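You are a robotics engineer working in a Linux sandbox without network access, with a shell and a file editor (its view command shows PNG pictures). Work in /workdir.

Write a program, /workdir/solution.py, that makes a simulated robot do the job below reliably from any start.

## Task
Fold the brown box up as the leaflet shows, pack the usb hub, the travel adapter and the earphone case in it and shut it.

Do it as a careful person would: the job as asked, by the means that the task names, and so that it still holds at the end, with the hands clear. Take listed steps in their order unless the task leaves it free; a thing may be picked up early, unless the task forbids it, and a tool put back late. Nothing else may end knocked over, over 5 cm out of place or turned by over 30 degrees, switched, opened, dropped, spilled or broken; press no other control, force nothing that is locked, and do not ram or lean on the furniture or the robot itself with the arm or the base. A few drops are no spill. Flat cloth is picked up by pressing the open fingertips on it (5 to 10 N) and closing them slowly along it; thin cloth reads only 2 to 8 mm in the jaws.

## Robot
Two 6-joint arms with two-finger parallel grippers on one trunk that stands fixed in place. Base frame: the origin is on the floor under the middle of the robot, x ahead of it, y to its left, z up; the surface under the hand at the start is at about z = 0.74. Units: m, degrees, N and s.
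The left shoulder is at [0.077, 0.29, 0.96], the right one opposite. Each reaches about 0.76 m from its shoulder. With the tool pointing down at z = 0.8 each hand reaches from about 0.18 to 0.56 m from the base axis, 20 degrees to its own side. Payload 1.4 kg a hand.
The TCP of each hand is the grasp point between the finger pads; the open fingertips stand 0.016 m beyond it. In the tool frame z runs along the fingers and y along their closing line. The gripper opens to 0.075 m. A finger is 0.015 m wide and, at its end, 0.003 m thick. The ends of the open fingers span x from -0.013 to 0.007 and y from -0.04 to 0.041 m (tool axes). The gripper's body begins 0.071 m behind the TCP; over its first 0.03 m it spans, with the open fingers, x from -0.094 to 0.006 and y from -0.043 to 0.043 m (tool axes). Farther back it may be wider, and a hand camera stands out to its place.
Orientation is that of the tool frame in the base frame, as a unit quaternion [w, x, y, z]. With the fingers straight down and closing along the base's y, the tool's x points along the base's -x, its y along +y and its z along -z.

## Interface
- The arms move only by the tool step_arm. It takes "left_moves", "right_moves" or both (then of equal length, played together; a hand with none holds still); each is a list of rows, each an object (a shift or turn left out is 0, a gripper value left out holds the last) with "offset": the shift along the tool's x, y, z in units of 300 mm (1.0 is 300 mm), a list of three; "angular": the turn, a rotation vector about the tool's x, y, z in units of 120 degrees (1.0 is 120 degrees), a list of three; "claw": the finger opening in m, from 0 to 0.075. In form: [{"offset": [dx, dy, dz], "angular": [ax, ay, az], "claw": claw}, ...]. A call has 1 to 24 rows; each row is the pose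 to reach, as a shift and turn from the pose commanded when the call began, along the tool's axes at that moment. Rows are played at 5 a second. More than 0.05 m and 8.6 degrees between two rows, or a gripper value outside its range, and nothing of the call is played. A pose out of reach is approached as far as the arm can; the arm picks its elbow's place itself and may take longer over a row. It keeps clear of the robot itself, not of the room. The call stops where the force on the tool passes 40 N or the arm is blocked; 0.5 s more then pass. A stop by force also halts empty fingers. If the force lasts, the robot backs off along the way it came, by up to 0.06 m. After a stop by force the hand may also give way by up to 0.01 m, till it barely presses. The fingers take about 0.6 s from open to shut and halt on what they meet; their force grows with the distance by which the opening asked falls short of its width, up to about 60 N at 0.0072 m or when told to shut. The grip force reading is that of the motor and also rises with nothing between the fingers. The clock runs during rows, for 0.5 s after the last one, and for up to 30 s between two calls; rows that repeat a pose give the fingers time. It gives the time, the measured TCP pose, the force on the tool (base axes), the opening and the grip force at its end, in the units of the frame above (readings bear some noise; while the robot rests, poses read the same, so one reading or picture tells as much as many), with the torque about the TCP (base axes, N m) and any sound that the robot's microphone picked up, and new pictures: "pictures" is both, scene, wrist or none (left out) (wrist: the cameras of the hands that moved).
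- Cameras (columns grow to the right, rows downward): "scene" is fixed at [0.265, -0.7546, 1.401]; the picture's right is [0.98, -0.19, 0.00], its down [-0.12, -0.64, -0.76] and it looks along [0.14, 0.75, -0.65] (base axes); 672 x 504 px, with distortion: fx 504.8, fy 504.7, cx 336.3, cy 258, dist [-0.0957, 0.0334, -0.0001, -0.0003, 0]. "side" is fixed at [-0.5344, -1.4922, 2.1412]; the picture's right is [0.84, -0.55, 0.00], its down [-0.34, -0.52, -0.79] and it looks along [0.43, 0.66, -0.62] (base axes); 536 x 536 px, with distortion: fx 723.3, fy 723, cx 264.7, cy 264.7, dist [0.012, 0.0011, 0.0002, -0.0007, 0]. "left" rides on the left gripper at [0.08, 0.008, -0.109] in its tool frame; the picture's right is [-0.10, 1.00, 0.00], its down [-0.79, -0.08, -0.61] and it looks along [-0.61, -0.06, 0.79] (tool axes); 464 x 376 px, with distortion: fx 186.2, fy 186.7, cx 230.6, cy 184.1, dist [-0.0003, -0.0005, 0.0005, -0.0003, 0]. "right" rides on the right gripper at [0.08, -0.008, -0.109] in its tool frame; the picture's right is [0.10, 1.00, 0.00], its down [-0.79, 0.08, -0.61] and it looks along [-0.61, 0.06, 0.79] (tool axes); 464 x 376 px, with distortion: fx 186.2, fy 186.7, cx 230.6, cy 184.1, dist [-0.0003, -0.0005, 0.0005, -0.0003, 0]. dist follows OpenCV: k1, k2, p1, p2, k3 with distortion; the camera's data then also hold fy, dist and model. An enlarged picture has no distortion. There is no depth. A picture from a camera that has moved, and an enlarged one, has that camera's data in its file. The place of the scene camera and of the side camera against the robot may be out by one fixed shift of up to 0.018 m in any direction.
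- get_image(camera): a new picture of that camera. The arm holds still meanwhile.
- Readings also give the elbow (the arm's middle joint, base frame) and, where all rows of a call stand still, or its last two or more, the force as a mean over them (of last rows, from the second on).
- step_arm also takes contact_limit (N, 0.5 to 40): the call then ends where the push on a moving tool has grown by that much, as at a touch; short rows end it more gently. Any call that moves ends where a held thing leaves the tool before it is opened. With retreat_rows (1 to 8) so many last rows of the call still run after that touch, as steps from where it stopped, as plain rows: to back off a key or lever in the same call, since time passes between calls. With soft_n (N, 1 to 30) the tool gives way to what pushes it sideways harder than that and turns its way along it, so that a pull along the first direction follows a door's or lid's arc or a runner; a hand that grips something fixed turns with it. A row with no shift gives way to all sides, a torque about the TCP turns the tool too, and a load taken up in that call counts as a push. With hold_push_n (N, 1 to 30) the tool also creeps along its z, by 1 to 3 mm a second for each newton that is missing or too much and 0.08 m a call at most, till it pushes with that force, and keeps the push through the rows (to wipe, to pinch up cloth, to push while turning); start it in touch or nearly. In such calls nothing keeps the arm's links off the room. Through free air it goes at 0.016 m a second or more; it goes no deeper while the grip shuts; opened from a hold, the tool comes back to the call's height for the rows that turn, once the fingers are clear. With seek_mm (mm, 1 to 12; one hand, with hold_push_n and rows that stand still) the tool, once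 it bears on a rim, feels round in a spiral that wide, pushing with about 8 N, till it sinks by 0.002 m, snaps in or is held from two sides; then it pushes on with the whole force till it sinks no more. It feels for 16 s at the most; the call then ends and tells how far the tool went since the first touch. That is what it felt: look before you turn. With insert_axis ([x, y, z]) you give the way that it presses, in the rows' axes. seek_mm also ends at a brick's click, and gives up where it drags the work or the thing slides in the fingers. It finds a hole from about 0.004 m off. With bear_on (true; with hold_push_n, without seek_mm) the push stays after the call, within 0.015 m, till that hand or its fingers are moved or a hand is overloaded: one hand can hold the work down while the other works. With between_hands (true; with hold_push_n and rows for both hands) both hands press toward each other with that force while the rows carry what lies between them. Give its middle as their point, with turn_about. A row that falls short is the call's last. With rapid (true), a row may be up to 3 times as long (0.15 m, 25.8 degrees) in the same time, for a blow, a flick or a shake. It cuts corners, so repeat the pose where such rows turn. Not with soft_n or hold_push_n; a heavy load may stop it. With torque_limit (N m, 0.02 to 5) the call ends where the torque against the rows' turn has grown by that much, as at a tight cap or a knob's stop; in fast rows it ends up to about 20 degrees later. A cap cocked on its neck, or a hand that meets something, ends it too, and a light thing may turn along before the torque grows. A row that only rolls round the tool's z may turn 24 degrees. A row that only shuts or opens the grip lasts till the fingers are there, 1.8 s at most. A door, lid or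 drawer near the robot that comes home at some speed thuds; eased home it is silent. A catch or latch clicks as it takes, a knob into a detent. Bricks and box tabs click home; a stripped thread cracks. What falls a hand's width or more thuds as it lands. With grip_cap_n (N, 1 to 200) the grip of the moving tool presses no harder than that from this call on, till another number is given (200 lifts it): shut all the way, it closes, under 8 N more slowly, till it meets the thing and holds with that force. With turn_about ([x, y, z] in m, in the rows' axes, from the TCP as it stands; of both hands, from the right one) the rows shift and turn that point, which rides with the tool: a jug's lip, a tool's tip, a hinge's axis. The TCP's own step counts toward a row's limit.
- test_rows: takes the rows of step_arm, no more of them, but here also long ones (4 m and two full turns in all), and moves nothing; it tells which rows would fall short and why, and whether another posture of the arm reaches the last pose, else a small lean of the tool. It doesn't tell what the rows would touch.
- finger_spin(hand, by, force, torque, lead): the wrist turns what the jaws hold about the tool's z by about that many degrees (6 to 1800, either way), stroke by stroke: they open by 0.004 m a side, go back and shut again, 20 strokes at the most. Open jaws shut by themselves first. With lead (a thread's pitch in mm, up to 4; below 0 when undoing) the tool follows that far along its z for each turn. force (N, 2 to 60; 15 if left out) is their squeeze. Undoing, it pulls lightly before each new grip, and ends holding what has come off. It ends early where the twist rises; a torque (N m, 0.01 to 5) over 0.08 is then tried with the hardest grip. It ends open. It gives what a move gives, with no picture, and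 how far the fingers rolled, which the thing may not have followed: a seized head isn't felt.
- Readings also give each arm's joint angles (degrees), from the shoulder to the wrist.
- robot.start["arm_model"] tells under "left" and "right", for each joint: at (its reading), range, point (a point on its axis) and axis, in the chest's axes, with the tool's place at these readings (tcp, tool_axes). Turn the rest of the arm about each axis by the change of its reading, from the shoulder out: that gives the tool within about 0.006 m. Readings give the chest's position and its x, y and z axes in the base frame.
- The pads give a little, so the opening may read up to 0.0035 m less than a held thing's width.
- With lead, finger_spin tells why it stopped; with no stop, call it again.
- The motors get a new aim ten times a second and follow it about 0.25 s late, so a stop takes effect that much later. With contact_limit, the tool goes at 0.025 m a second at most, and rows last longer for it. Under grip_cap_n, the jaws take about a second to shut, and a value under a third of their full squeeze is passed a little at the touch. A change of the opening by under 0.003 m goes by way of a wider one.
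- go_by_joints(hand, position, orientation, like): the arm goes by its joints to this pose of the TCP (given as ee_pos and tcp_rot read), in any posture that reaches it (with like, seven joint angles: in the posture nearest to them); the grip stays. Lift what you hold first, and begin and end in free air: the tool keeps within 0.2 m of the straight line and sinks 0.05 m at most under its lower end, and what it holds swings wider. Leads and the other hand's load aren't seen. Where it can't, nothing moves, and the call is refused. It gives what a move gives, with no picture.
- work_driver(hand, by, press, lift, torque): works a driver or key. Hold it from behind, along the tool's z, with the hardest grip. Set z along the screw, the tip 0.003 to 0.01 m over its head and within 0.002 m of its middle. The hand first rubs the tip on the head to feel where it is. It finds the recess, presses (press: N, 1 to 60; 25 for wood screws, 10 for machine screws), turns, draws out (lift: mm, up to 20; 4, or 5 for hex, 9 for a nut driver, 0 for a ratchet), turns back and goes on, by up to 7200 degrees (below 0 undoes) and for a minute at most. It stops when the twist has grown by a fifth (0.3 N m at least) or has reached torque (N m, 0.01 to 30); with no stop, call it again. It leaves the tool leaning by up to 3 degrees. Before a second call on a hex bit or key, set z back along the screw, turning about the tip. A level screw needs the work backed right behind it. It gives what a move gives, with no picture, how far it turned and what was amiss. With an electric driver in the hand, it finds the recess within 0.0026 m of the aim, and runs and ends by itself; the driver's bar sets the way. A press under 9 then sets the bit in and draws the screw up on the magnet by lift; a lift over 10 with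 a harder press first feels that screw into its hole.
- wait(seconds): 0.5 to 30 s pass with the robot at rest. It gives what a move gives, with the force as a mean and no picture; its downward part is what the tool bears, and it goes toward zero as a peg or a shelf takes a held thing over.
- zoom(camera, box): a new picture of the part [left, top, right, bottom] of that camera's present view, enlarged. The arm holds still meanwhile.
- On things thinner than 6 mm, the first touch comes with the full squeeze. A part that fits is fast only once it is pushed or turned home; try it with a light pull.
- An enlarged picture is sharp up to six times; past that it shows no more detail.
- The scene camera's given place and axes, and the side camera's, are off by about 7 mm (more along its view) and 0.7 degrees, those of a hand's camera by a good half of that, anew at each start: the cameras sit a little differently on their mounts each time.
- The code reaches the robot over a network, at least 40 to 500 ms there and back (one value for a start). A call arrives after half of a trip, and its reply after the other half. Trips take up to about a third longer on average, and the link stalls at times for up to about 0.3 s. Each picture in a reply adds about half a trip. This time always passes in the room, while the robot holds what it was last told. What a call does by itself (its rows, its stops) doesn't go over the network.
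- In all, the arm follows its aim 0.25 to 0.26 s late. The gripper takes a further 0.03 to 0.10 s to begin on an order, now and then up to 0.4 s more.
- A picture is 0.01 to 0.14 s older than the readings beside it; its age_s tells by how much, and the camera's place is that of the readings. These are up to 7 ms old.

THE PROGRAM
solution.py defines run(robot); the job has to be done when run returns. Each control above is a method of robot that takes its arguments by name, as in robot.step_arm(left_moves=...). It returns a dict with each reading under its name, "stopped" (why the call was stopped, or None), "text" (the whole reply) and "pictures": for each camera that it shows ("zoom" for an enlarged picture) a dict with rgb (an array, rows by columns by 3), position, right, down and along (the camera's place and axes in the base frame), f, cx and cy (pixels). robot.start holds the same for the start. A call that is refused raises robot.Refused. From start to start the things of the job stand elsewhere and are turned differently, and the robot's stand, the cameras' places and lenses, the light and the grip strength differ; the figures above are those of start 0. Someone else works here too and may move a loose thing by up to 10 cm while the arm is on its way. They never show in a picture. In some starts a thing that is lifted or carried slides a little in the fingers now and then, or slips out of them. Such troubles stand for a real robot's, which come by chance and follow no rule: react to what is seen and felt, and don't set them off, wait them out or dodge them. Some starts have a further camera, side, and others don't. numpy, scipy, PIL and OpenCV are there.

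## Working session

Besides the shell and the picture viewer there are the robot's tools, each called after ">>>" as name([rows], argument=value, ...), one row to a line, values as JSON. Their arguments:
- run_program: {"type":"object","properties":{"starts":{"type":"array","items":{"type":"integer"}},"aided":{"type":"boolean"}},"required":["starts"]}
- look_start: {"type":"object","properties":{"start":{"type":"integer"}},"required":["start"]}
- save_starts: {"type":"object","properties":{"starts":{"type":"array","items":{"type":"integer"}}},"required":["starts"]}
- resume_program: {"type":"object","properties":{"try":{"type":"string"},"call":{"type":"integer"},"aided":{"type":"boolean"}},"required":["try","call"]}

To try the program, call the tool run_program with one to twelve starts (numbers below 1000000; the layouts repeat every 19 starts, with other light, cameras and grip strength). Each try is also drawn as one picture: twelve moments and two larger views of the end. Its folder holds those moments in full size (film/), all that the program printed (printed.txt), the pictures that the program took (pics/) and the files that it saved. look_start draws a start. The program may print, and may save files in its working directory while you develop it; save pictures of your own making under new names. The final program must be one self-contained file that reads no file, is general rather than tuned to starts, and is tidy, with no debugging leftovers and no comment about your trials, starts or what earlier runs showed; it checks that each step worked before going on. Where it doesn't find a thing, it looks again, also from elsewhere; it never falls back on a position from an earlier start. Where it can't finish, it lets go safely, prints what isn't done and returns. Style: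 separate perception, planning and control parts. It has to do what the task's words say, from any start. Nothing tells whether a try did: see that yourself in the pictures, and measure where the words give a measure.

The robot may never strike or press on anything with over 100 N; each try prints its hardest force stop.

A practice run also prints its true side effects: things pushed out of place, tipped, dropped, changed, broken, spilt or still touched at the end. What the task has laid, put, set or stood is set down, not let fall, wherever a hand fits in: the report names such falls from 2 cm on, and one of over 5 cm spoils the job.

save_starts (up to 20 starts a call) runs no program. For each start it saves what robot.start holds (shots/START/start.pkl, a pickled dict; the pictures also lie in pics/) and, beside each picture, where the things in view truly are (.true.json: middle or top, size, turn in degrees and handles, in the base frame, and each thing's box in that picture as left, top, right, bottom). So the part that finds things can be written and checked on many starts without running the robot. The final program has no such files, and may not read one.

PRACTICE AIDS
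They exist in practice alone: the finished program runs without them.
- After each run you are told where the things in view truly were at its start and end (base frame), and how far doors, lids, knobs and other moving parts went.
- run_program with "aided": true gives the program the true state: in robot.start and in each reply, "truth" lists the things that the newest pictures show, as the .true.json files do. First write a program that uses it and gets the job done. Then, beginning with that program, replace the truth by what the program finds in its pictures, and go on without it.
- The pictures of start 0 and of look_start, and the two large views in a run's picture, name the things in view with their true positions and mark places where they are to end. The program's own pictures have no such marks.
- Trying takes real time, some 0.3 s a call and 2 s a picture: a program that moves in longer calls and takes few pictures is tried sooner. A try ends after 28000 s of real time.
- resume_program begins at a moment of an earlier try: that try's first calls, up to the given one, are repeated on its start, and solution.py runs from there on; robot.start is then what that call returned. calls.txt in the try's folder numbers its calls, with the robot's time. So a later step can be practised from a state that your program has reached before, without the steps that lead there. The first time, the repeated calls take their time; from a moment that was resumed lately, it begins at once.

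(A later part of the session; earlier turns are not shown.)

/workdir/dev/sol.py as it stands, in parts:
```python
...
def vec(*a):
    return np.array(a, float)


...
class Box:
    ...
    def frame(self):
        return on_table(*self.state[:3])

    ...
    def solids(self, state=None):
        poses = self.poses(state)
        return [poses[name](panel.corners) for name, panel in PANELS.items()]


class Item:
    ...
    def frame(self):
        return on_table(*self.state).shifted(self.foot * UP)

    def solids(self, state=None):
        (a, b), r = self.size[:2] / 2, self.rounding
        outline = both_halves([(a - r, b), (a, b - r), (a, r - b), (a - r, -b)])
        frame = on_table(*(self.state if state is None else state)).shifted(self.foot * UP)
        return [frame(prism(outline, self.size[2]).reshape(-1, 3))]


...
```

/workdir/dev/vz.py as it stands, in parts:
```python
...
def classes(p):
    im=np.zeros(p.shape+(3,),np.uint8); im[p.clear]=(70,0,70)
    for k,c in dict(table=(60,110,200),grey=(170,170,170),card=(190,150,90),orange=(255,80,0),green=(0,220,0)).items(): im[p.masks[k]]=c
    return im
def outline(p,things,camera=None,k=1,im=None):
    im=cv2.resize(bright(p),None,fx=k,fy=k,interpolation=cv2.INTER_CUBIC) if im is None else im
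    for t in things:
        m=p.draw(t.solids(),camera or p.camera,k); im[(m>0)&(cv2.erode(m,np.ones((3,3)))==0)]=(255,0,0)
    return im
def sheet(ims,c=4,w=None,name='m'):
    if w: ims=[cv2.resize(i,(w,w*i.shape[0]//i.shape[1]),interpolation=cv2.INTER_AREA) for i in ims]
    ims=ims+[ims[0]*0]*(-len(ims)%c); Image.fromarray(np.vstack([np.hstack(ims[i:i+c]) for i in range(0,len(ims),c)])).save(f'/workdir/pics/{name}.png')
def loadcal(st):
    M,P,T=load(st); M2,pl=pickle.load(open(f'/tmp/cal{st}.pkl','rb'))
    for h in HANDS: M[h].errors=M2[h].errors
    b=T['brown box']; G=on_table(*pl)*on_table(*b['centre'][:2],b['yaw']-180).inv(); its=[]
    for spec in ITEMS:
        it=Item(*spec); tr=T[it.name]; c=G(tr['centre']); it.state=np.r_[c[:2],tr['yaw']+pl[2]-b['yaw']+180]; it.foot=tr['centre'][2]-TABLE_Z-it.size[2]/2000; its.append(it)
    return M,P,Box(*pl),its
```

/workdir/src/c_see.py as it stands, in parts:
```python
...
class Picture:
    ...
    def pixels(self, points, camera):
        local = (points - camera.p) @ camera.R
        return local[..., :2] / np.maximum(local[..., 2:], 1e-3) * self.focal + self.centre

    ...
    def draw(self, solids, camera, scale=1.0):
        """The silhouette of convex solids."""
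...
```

View /workdir/pics/m.png

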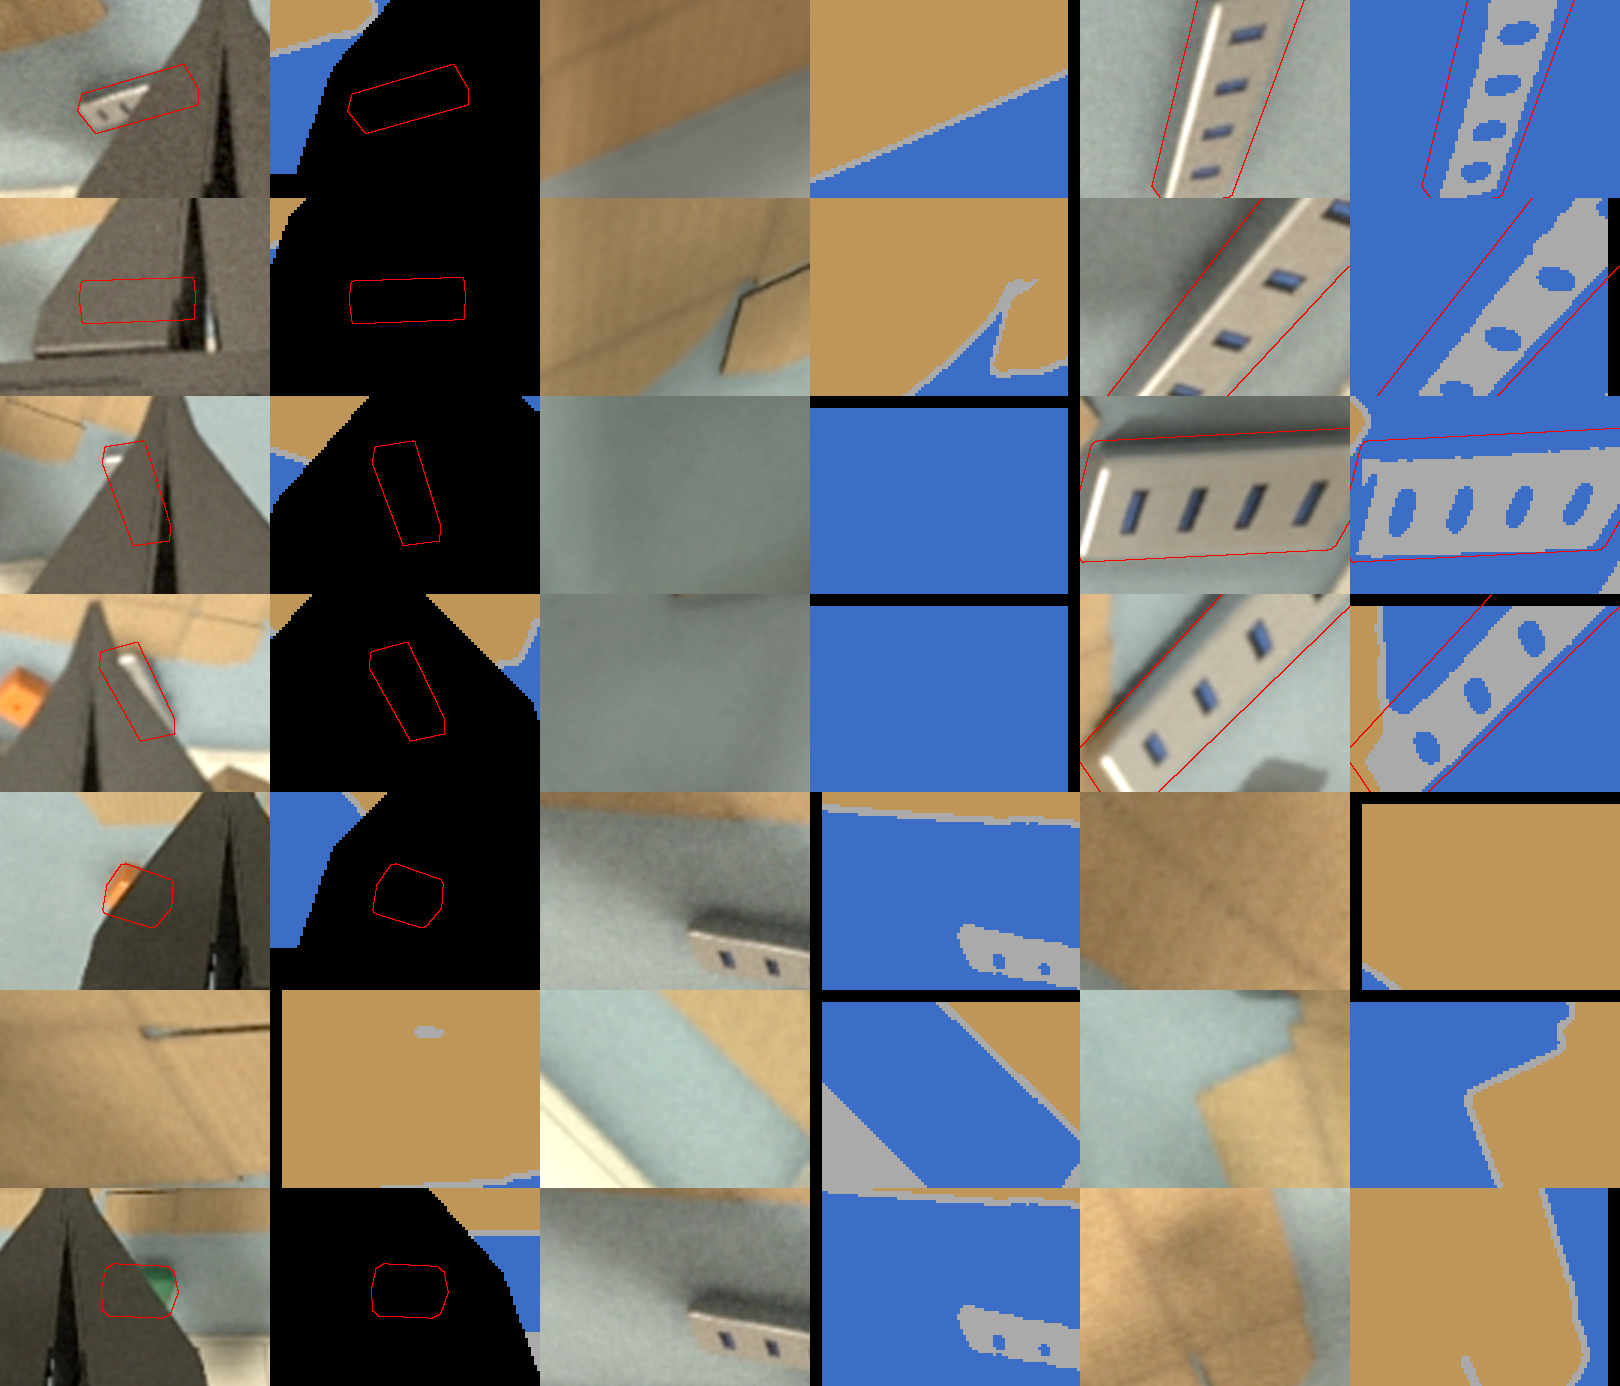

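```bash
cd /workdir/dev; cat > t.py <<'E'
from vz import *
ims=[]
for st,i in ((4,1),(14,1),(4,2)):
    M,P,box,its=loadcal(st); it=its[i]
    Q=sorted(P,key=lambda p:-int((p.draw(it.solids(),p.camera)&p.clear).sum()))
    for p in (Q[0],Q[1],Q[3]):
        u,v=np.clip(p.pixels(it.frame(vec(0,0,.01)),p.camera).astype(int),(40,33),(419,340))
        ims+=[outline(p,[it],k=3)[3*v-99:3*v+99,3*u-120:3*u+120],outline(p,[it],k=3,im=cv2.resize(classes(p),None,fx=3,fy=3,interpolation=0))[3*v-99:3*v+99,3*u-120:3*u+120]]
sheet(ims,6)
E
python t.py
```

```text
(no output)
```

View /workdir/pics/m.png

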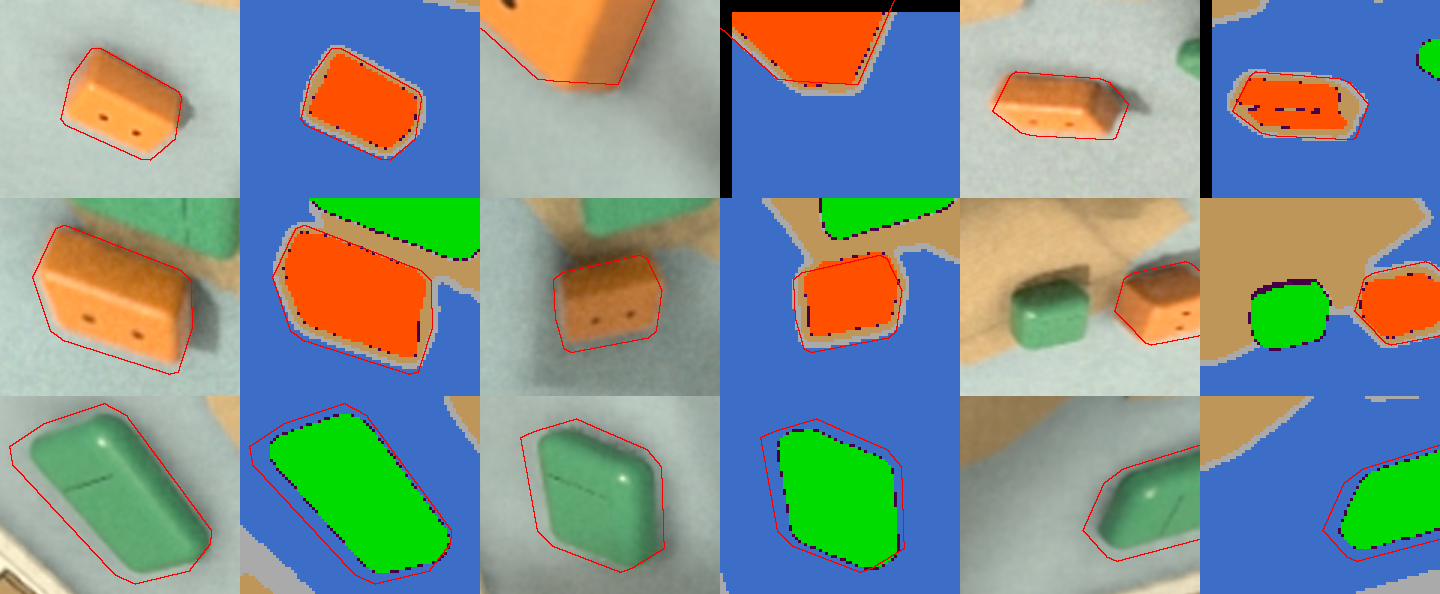

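```bash
cd /workdir; ls; wc -l src/*.py dev/*.py; cat src/build.py; cat src/a_geo.py
```

```text
dev
pics
runs
sheet.py
shots
solution.py
src
start0
t.py
   179 src/a_geo.py
   120 src/b_things.py
     3 src/build.py
   342 src/c_see.py
   164 src/e_arms.py
    21 dev/cl1.py
    38 dev/cl2.py
   344 dev/core.py
    91 dev/ctl.py
    86 dev/dbg.py
    22 dev/e1.py
    20 dev/exp.py
   277 dev/fold.py
   277 dev/fold_ok1.py
    41 dev/geo.py
    25 dev/kin.py
    54 dev/lib0.py
    31 dev/mkcal.py
    19 dev/ortho.py
    12 dev/reach.py
   811 dev/sol.py
     9 dev/t.py
    50 dev/t2.py
    71 dev/vis.py
    31 dev/vz.py
  3138 total
import glob,sys
parts=[open(f).read().rstrip()+'\n' for f in sorted(glob.glob('/workdir/src/[a-z]_*.py'))]
open(sys.argv[1] if len(sys.argv)>1 else '/workdir/dev/sol.py','w').write('\n\n'.join(parts))
import re

import cv2
import numpy as np

HANDS = ("left", "right")
TABLE_Z = 0.74
MM = 0.001


# ---------------------------------------------------------------- geometry

def vec(*a):
    return np.array(a, float)


def unit(v):
    v = np.asarray(v, float)
    return v / np.linalg.norm(v)


def cross(a, b):
    return vec(a[1] * b[2] - a[2] * b[1], a[2] * b[0] - a[0] * b[2], a[0] * b[1] - a[1] * b[0])


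def rot(v):
    """Rotation matrix of a rotation vector."""
    return cv2.Rodrigues(np.asarray(v, float))[0]


def rotvec(R):
    """Rotation vector of a rotation matrix."""
    v = 0.5 * vec(R[2, 1] - R[1, 2], R[0, 2] - R[2, 0], R[1, 0] - R[0, 1])
    s, c = np.linalg.norm(v), 0.5 * (np.trace(R) - 1)
    if s > 1e-6:
        return v * np.arctan2(s, c) / s
    return v if c > 0 else cv2.Rodrigues(R)[0].ravel()


def rx(deg):
    return rot(vec(np.radians(deg), 0, 0))


def ry(deg):
    return rot(vec(0, np.radians(deg), 0))


def rz(deg):
    return rot(vec(0, 0, np.radians(deg)))


def nearest_rotation(M):
    u, _, v = np.linalg.svd(M)
    return u @ v


def from_quat(q):
    w, x, y, z = unit(q)
    return np.array([[1 - 2 * (y * y + z * z), 2 * (x * y - z * w), 2 * (x * z + y * w)],
                     [2 * (x * y + z * w), 1 - 2 * (x * x + z * z), 2 * (y * z - x * w)],
                     [2 * (x * z - y * w), 2 * (y * z + x * w), 1 - 2 * (x * x + y * y)]])


def to_quat(R):
    v = rotvec(R)
    a = np.linalg.norm(v)
    return [float(np.cos(a / 2))] + (v * 0.5 * np.sinc(a / 2 / np.pi)).tolist()


class Pose:
    """A rigid frame: origin p and axes R."""

    def __init__(self, p, R):
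        self.p, self.R = np.asarray(p, float), R

    def __mul__(self, other):
        return Pose(self.p + self.R @ other.p, self.R @ other.R)

    def __call__(self, points):
        return np.asarray(points, float) @ self.R.T + self.p

    def inv(self):
        return Pose(-self.R.T @ self.p, self.R.T)

    def shifted(self, d):
        return Pose(self.p + d, self.R)

    def toward(self, other, t):
        return Pose(self.p + (other.p - self.p) * t, self.R @ rot(rotvec(self.R.T @ other.R) * t))

    def gap(self, other):
        """Distance and angle (degrees) to another frame."""
        return np.linalg.norm(other.p - self.p), np.degrees(np.linalg.norm(rotvec(self.R.T @ other.R)))


UP = vec(0, 0, 1)
DOWN = np.diag([-1.0, 1.0, -1.0])


# ---------------------------------------------------------------- arm model

JOINTS = [0, 1, 3, 4, 5, 6]
TIP = Pose(vec(0, 0, 0.016), np.eye(3))
LEAST_ELBOW = np.radians(42)
HOME_JOINTS = np.radians([25, 25, 90, 55, 90, 0])


class ArmModel:
    """Kinematics as the motors read them, and as the hand camera shows them to be."""

    # joint zeros, base shift, base tilt, sag, link lengths, camera shift, camera turn
    PRIOR = np.r_[0.02, 0.02, 0.02, 0.10, 0.05, 0.05, [0.02] * 3, [0.02] * 3,
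                  0.001, 0.002, 0.006, 0.006, [0.003] * 2, [0.004] * 3, [0.006] * 3]

    def __init__(self, model, chest):
        self.zero = np.radians(np.array(model["at"])[JOINTS])
        self.limits = np.radians(np.array(model["range"])[JOINTS])
        self.points = np.array(model["point"])[JOINTS] + chest
        self.axes = np.array([unit(a) for a in np.array(model["axis"])[JOINTS]])
        self.tool = Pose(np.array(model["tcp"]) + chest, nearest_rotation(np.array(model["tool_axes"]).T))
        self.errors = np.zeros(len(self.PRIOR))
        self.mount = None

    def chain(self, q):
        """The TCP, and each joint's point and axis."""
        R, t = np.eye(3), np.zeros(3)
        points, axes = [], []
        for a, p, d in zip(self.axes, self.points, q - self.zero):
            points.append(R @ p + t)
            axes.append(R @ a)
            R = R @ rot(a * d)
            t = points[-1] - R @ p
        return Pose(t, R) * self.tool, np.array(points), np.array(axes)

    def read_tcp(self, q):
        return self.chain(q)[0]

    def true_tcp(self, q, errors=None):
        e = self.errors if errors is None else errors
        tcp, points, axes = self.chain(q)
        centres = np.array([(points[1] + points[2]) / 2, (points[2] + points[3]) / 2, points[4],
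                            tcp(vec(-0.044, 0, -0.1))])
        weights = vec(13.7, 9.8, 6.9, 8.8)
        q = q + e[:6]
        for j in range(1, 5):
            first = min(j - 1, 3)
            lever = weights[first:] @ (centres[first:] - points[j])
            q[j] += e[11 + j] * (axes[j][1] * lever[0] - axes[j][0] * lever[1])
        tcp, points, _ = self.chain(q)
        p = tcp.p + e[16] * unit(points[2] - points[1]) + e[17] * unit(points[3] - points[2])
        tilt = rot(e[9:12])
        return Pose(self.points[0] + tilt @ (p - self.points[0]) + e[6:9], tilt @ tcp.R)

    def tip(self, q):
        return self.true_tcp(q) * TIP

    def true_mount(self, errors=None):
        e = self.errors if errors is None else errors
        return Pose(self.mount.p + e[18:21], rot(e[21:24]) @ self.mount.R)

    def camera(self, q, errors=None):
        return self.true_tcp(q, errors) * self.true_mount(errors)

    def solve(self, goal, q, forward=None, margin=0.0):
        """Joint angles near q that bring the fingertips (or another frame) to goal, and what is left over."""
        forward = forward or self.tip
        low, high = self.limits[:, 0] + margin, self.limits[:, 1] - margin
        if margin:
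            low[2] = LEAST_ELBOW
        for _ in range(40):
            now = forward(q)
            miss = np.r_[goal.p - now.p, 0.2 * rotvec(goal.R @ now.R.T)]
            if np.linalg.norm(miss) < 2e-5:
                break
            _, points, axes = self.chain(q)
            J = np.vstack([np.cross(axes, now.p - points).T, 0.2 * axes.T])
            step = np.linalg.solve(J.T @ J + 2e-5 * np.eye(6), J.T @ miss)
            q = np.clip(q + step * min(1, 0.3 / np.abs(step).max()), low, high)
        return q, np.linalg.norm(miss)
```

```bash
cd /workdir; cat src/b_things.py; cat src/e_arms.py
```

```text
# ---------------------------------------------------------------- models of the things

def prism(outline, height):
    """Corners (m) of an outline (mm) at the bottom and at that height."""
    return np.array([[(x, y, z) for x, y in outline] for z in (0, height)]) * MM


def both_halves(half):
    return half + [(-x, y) for x, y in half[::-1]]


class Panel:
    """A piece of the blank. Box frame (mm): from the middle of the floor, X to the far side, Y to the front wall."""

    def __init__(self, parent, hinge, out, outline):
        self.parent, self.hinge, self.axis = parent, vec(*hinge, 1.5) * MM, cross(vec(*out, 0), UP)
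        self.corners = prism(outline, 3).reshape(-1, 3)
        points, ways = [], []
        for a, b in zip(np.array(outline), np.roll(outline, -1, 0)):
            length = np.linalg.norm(b - a)
            for s in np.linspace(3, length - 3, int(length / 5)) if length > 10 else []:
                points.append(a + (b - a) * s / length)
                ways.append(np.r_[(b - a) / length, 0])
        self.rim, self.ways = prism(points, 3), np.array(ways)


def blank_panels():
    panels = {
        "floor": Panel(None, (0, 0), (1, 0), both_halves([(81.5, 86.6), (81.5, -86.5)])),
        "front wall": Panel("floor", (0, 86.6), (0, 1), both_halves([(82.3, 137.8), (82.3, 86.6)])),
        "wall top": Panel("front wall", (0, 137.8), (0, 1), both_halves([(78.1, 144.5), (78.5, 137.8)])),
        "inner wall": Panel("wall top", (0, 144.5), (0, 1), both_halves([(75.3, 192.3), (78.1, 144.5)])),
        "back wall": Panel("floor", (0, -86.5), (0, -1), both_halves([(81, -86.5), (81, -137.4)])),
        "lid": Panel("back wall", (0, -137.4), (0, -1), both_halves([(77.2, -137.4), (77.2, -300.7)])),
        "flap": Panel("lid", (0, -300.7), (0, -1), both_halves([(71.1, -300.7), (60, -340.8)]))}
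    for k, end in END.items():
        for name, parent, hinge, out, outline in [
                ("side", "floor", (81.5, 0), (1, 0), [(81.5, 83.3), (131.5, 83.3), (131.5, -83.3), (81.5, -83.3)]),
                ("front ear", end + " side", (0, 83.3), (0, 1),
                 [(84.3, 83.3), (84.3, 142.2), (120, 142.2), (129.7, 122.4), (129.7, 83.3)]),
                ("back ear", end + " side", (0, -83.3), (0, -1),
                 [(129.7, -83.3), (129.7, -120.5), (119.7, -140.6), (84, -140.6), (84, -83.3)]),
                ("wing", "lid", (77.2, 0), (1, 0),
                 [(77.2, -143), (84.6, -144.6), (94.1, -150.7), (103.4, -160.9), (111.6, -174.4), (118.8, -189.8),
                  (118.8, -275.6), (77.2, -290.7)]),
                ("tab", "inner wall", (0, 0), (0, 1), [(27.3, 192.3), (29, 195.2), (60, 195.2), (61.5, 192.3)])]:
            panels[end + " " + name] = Panel(parent, vec(*hinge) * (k, 1), vec(*out) * (k, 1),
                                             np.array(outline) * (k, 1))
    return panels


END = {-1: "near", 1: "far"}
PANELS = blank_panels()
CREASES = [name for name in PANELS if name != "floor" and "tab" not in name]


def on_table(x, y, yaw):
    return Pose(vec(x, y, TABLE_Z), rz(yaw))


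class Box:
    """What is known of the box: x, y, turn and the angle of each crease (degrees), with their covariance."""

    def __init__(self, x, y, yaw):
        self.state = np.r_[x, y, yaw, np.zeros(len(CREASES))]
        self.cov = np.diag(np.r_[1e-8, 1e-8, 1e-4, np.full(len(CREASES), 0.1)])

    @property
    def frame(self):
        return on_table(*self.state[:3])

    def angle(self, crease):
        return self.state[3 + CREASES.index(crease)]

    def doubt(self, crease):
        i = 3 + CREASES.index(crease)
        return np.sqrt(self.cov[i, i])

    def expect(self, crease, angle, doubt):
        i = 3 + CREASES.index(crease)
        self.cov[i], self.cov[:, i] = 0, 0
        self.state[i], self.cov[i, i] = angle, doubt ** 2

    def loosen(self, shift, turn):
        self.cov[:3, :3] += np.diag([shift, shift, turn]) ** 2

    def poses(self, state=None):
        """For each panel, what takes its points from the flat blank to where they are."""
        state = self.state if state is None else state
        angles, poses = dict(zip(CREASES, np.radians(state[3:]))), {None: on_table(*state[:3])}
        for name, panel in PANELS.items():
            R = rot(panel.axis * angles.get(name, 0))
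            poses[name] = poses[panel.parent] * Pose(panel.hinge - R @ panel.hinge, R)
        return poses

    def solids(self, state=None):
        poses = self.poses(state)
        return [poses[name](panel.corners) for name, panel in PANELS.items()]


class Item:
    """A thing to pack: a block (mm) of one colour, that lies at x, y and a turn."""

    def __init__(self, name, colour, size, rounding):
        self.name, self.colour, self.size, self.rounding = name, colour, vec(*size), rounding
        self.state, self.foot = None, 0.0

    @property
    def frame(self):
        return on_table(*self.state).shifted(self.foot * UP)

    def solids(self, state=None):
        (a, b), r = self.size[:2] / 2, self.rounding
        outline = both_halves([(a - r, b), (a, b - r), (a, r - b), (a - r, -b)])
        frame = on_table(*(self.state if state is None else state)).shifted(self.foot * UP)
        return [frame(prism(outline, self.size[2]).reshape(-1, 3))]


ITEMS = [("usb hub", "grey", (95, 32, 18), 1), ("travel adapter", "orange", (52, 40, 28), 4),
         ("earphone case", "green", (62, 44, 24), 6)]
# ---------------------------------------------------------------- control

FREE = np.zeros(6)


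def wrench(force, lever=(0, 0, 0)):
    """A force that acts at a lever from the middle of the fingertips."""
    return np.r_[force, cross(lever, force)]


class Trouble(Exception):
    """A step did not work."""


class Arms:
    """Moves both arms along paths of true fingertip poses, making up for the joints' friction."""

    LAG_UP = np.radians([0.60, 1.40, 1.10, 1.35, 1.35, 1.02])
    LAG_DOWN = np.radians([0.65, 1.70, 1.25, 1.45, 1.25, 1.02])
    PLAY = np.radians(0.15)
    STIFFNESS = vec(80, 80, 80, 10, 10, 10)

    def __init__(self, robot):
        self.robot, self.reply, self.clicks = robot, robot.start, 0
        chest = np.round(robot.start["chest position"], 3)
        self.model = {h: ArmModel(robot.start["arm_model"][h], chest) for h in HANDS}
        self.command = {h: self.motors(h) for h in HANDS}
        self.goal = dict(self.command)
        self.force = {h: FREE for h in HANDS}

    def motors(self, hand):
        r, m = self.reply, self.model[hand]
        read = Pose(r[hand + "_ee_pos"], from_quat(r[hand + "_tcp_rot"]))
        return m.solve(read, np.radians(np.array(r[hand + "_joint angles"])[JOINTS]), m.read_tcp)[0]

    def links(self, hand):
        """The joints' angles behind the gears' play."""
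        q = self.motors(hand)
        return q - self.PLAY * np.clip((self.command[hand] - q) / (0.6 * self.LAG_UP), -1, 1)

    def tip(self, hand):
        return self.model[hand].tip(self.links(hand))

    def aim(self, hand):
        return self.model[hand].tip(self.goal[hand])

    def width(self, hand):
        return self.reply[hand + "_width"]

    def take(self, reply):
        self.reply = reply
        self.clicks += sum(line.count("click") for line in reply["text"].split("\n") if line.startswith("heard"))
        return reply

    def anchor(self):
        """Make the commanded poses known ones: those at which the hands stand."""
        for _ in range(3):
            stops = []
            for h in HANDS:
                q = self.motors(h)
                tcp = self.model[h].read_tcp(q)
                reply = self.take(self.robot.go_by_joints(hand=h, position=tcp.p.tolist(), orientation=to_quat(tcp.R)))
                self.command[h], self.goal[h], self.force[h] = q, q, FREE
                stops.append(reply["stopped"])
            if not any(stops):
                return

    def strain(self, hand, q, force):
        """How far the command has to lead the joints for the fingertips to exert this force and torque."""
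        tcp, points, axes = self.model[hand].chain(q)
        return (np.cross(axes, tcp(TIP.p) - points) @ force[:3] + axes @ force[3:]) / self.STIFFNESS

    def commands(self, hand, path, forces, touching):
        at = self.goal[hand] if touching else self.links(hand)
        load = self.strain(hand, self.goal[hand], self.force[hand])
        command, out = self.command[hand] - load, []
        for q, force in zip(path, forces):
            moves = np.abs(q - at) > np.radians(0.12)
            lag = np.where(q > at, self.LAG_UP, -self.LAG_DOWN)
            if not out:
                out.append(np.where(moves, at + 0.85 * lag, command) + load)
            command, at = np.where(moves, q + lag, command), np.where(moves, q, at)
            out.append(command + self.strain(hand, q, force))
        return out

    def spaced(self, targets):
        """Rows that lead from the present command through these ones, in steps that the arms accept."""
        rows = [{h: self.command[h] for h in targets[0]}]
        for b in targets:
            a = rows[-1]
            gaps = [self.model[h].read_tcp(a[h]).gap(self.model[h].read_tcp(b[h])) for h in b]
            n = int(max(max(d / 0.044, t / 7.8) for d, t in gaps)) + 1
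            rows += [{h: a[h] + (b[h] - a[h]) * (k + 1) / n for h in b} for k in range(n)]
        return rows[1:]

    def send(self, targets, claw=None, carrying=False, **options):
        """Send joint commands as rows. A stop makes both hands forget their command, so both are set anew."""
        claw, rows = claw or {}, self.spaced(targets)
        while rows:
            part, moves = rows[:24], {}
            for h in part[0]:
                back = self.model[h].read_tcp(self.command[h]).inv()
                steps = [back * self.model[h].read_tcp(row[h]) for row in part]
                moves[h + "_moves"] = [{"offset": (s.p / 0.3).tolist(),
                                        "angular": (np.degrees(rotvec(s.R)) / 120).tolist(),
                                        **({"claw": claw[h]} if h in claw else {})} for s in steps]
            reply = self.take(self.robot.step_arm(**moves, **options))
            self.command.update(part[-1])
            if not reply["stopped"] and "out of reach" not in reply["text"]:
                rows = rows[24:]
                continue
            before, goal, force = dict(self.command), dict(self.goal), dict(self.force)
            self.anchor()
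            if carrying or "left the tool" not in (reply["stopped"] or ""):
                raise Trouble(reply["stopped"] or "a pose is out of reach")
            row = re.search(r"row (\d+)", reply["stopped"] + reply["text"])
            rest = rows[min(int(row[1]) if row else len(part), len(rows)) - 1:]
            rows, self.goal, self.force = self.spaced([{**before, **r} for r in rest]), goal, force

    def play(self, paths, forces, rest=1, touching=(), **options):
        """Run joint paths, one row a point."""
        todo = {h: self.commands(h, path, forces[h], h in touching or self.force[h].any()) for h, path in paths.items()}
        self.send([{h: c[min(i, len(c) - 1)] for h, c in todo.items()}
                   for i in range(max(map(len, todo.values())) + rest)], **options)
        for h in paths:
            self.goal[h], self.force[h] = paths[h][-1], forces[h][-1]

    def follow(self, ways, step=0.02, turn=6.0, **options):
        """Move fingertips through lists of poses, each alone or with the force to exert there.

        The lists of two hands are played in step."""
        ways = {h: [p if isinstance(p, tuple) else (p, FREE) for p in (w if isinstance(w, list) else [w])]
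                for h, w in ways.items()}
        count = max(map(len, ways.values()))
        ways = {h: [(self.aim(h), self.force[h])] + w + [w[-1]] * (count - len(w)) for h, w in ways.items()}
        paths, forces = {h: [self.goal[h]] for h in ways}, {h: [] for h in ways}
        for i in range(count):
            legs = {h: w[i] + w[i + 1] for h, w in ways.items()}
            n = 1 + int(max(max(a.gap(b)[0] / step, a.gap(b)[1] / turn, np.linalg.norm(g - f) / 3)
                            for a, f, b, g in legs.values()))
            for h, (a, f, b, g) in legs.items():
                for t in np.arange(1, n + 1) / n:
                    q, miss = self.model[h].solve(a.toward(b, t), paths[h][-1], margin=0.05)
                    if miss > 0.004:
                        raise Trouble("a pose is out of the %s arm's reach (%d, %s, %s)" % (h, i, miss, np.degrees(q)))
                    paths[h].append(q)
                    forces[h].append(f + (g - f) * t)
        self.play({h: p[1:] for h, p in paths.items()}, forces, **options)

    def settle(self, hand, within=0.0012, tries=3):
        """Take out what friction has left of the last free move."""
        for _ in range(tries):
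            if self.tip(hand).gap(self.aim(hand))[0] < within:
                return
            miss = np.clip(self.goal[hand] - self.links(hand), -0.02, 0.02)
            lag = np.where(miss > 0, self.LAG_UP, -self.LAG_DOWN)
            ahead = self.command[hand] - self.links(hand)
            command = np.where(ahead * np.sign(miss) > 0.6 * np.abs(lag), self.command[hand] + miss,
                               self.goal[hand] + 0.9 * lag)
            command = np.where(np.abs(miss) > np.radians(0.12), command, self.command[hand])
            self.send([{hand: (self.command[hand] + command) / 2}, {hand: command}, {hand: command}])

    def grip(self, hand, width, rows=4, **options):
        self.send([{hand: self.command[hand]}] * rows, claw={hand: width}, **options)
```

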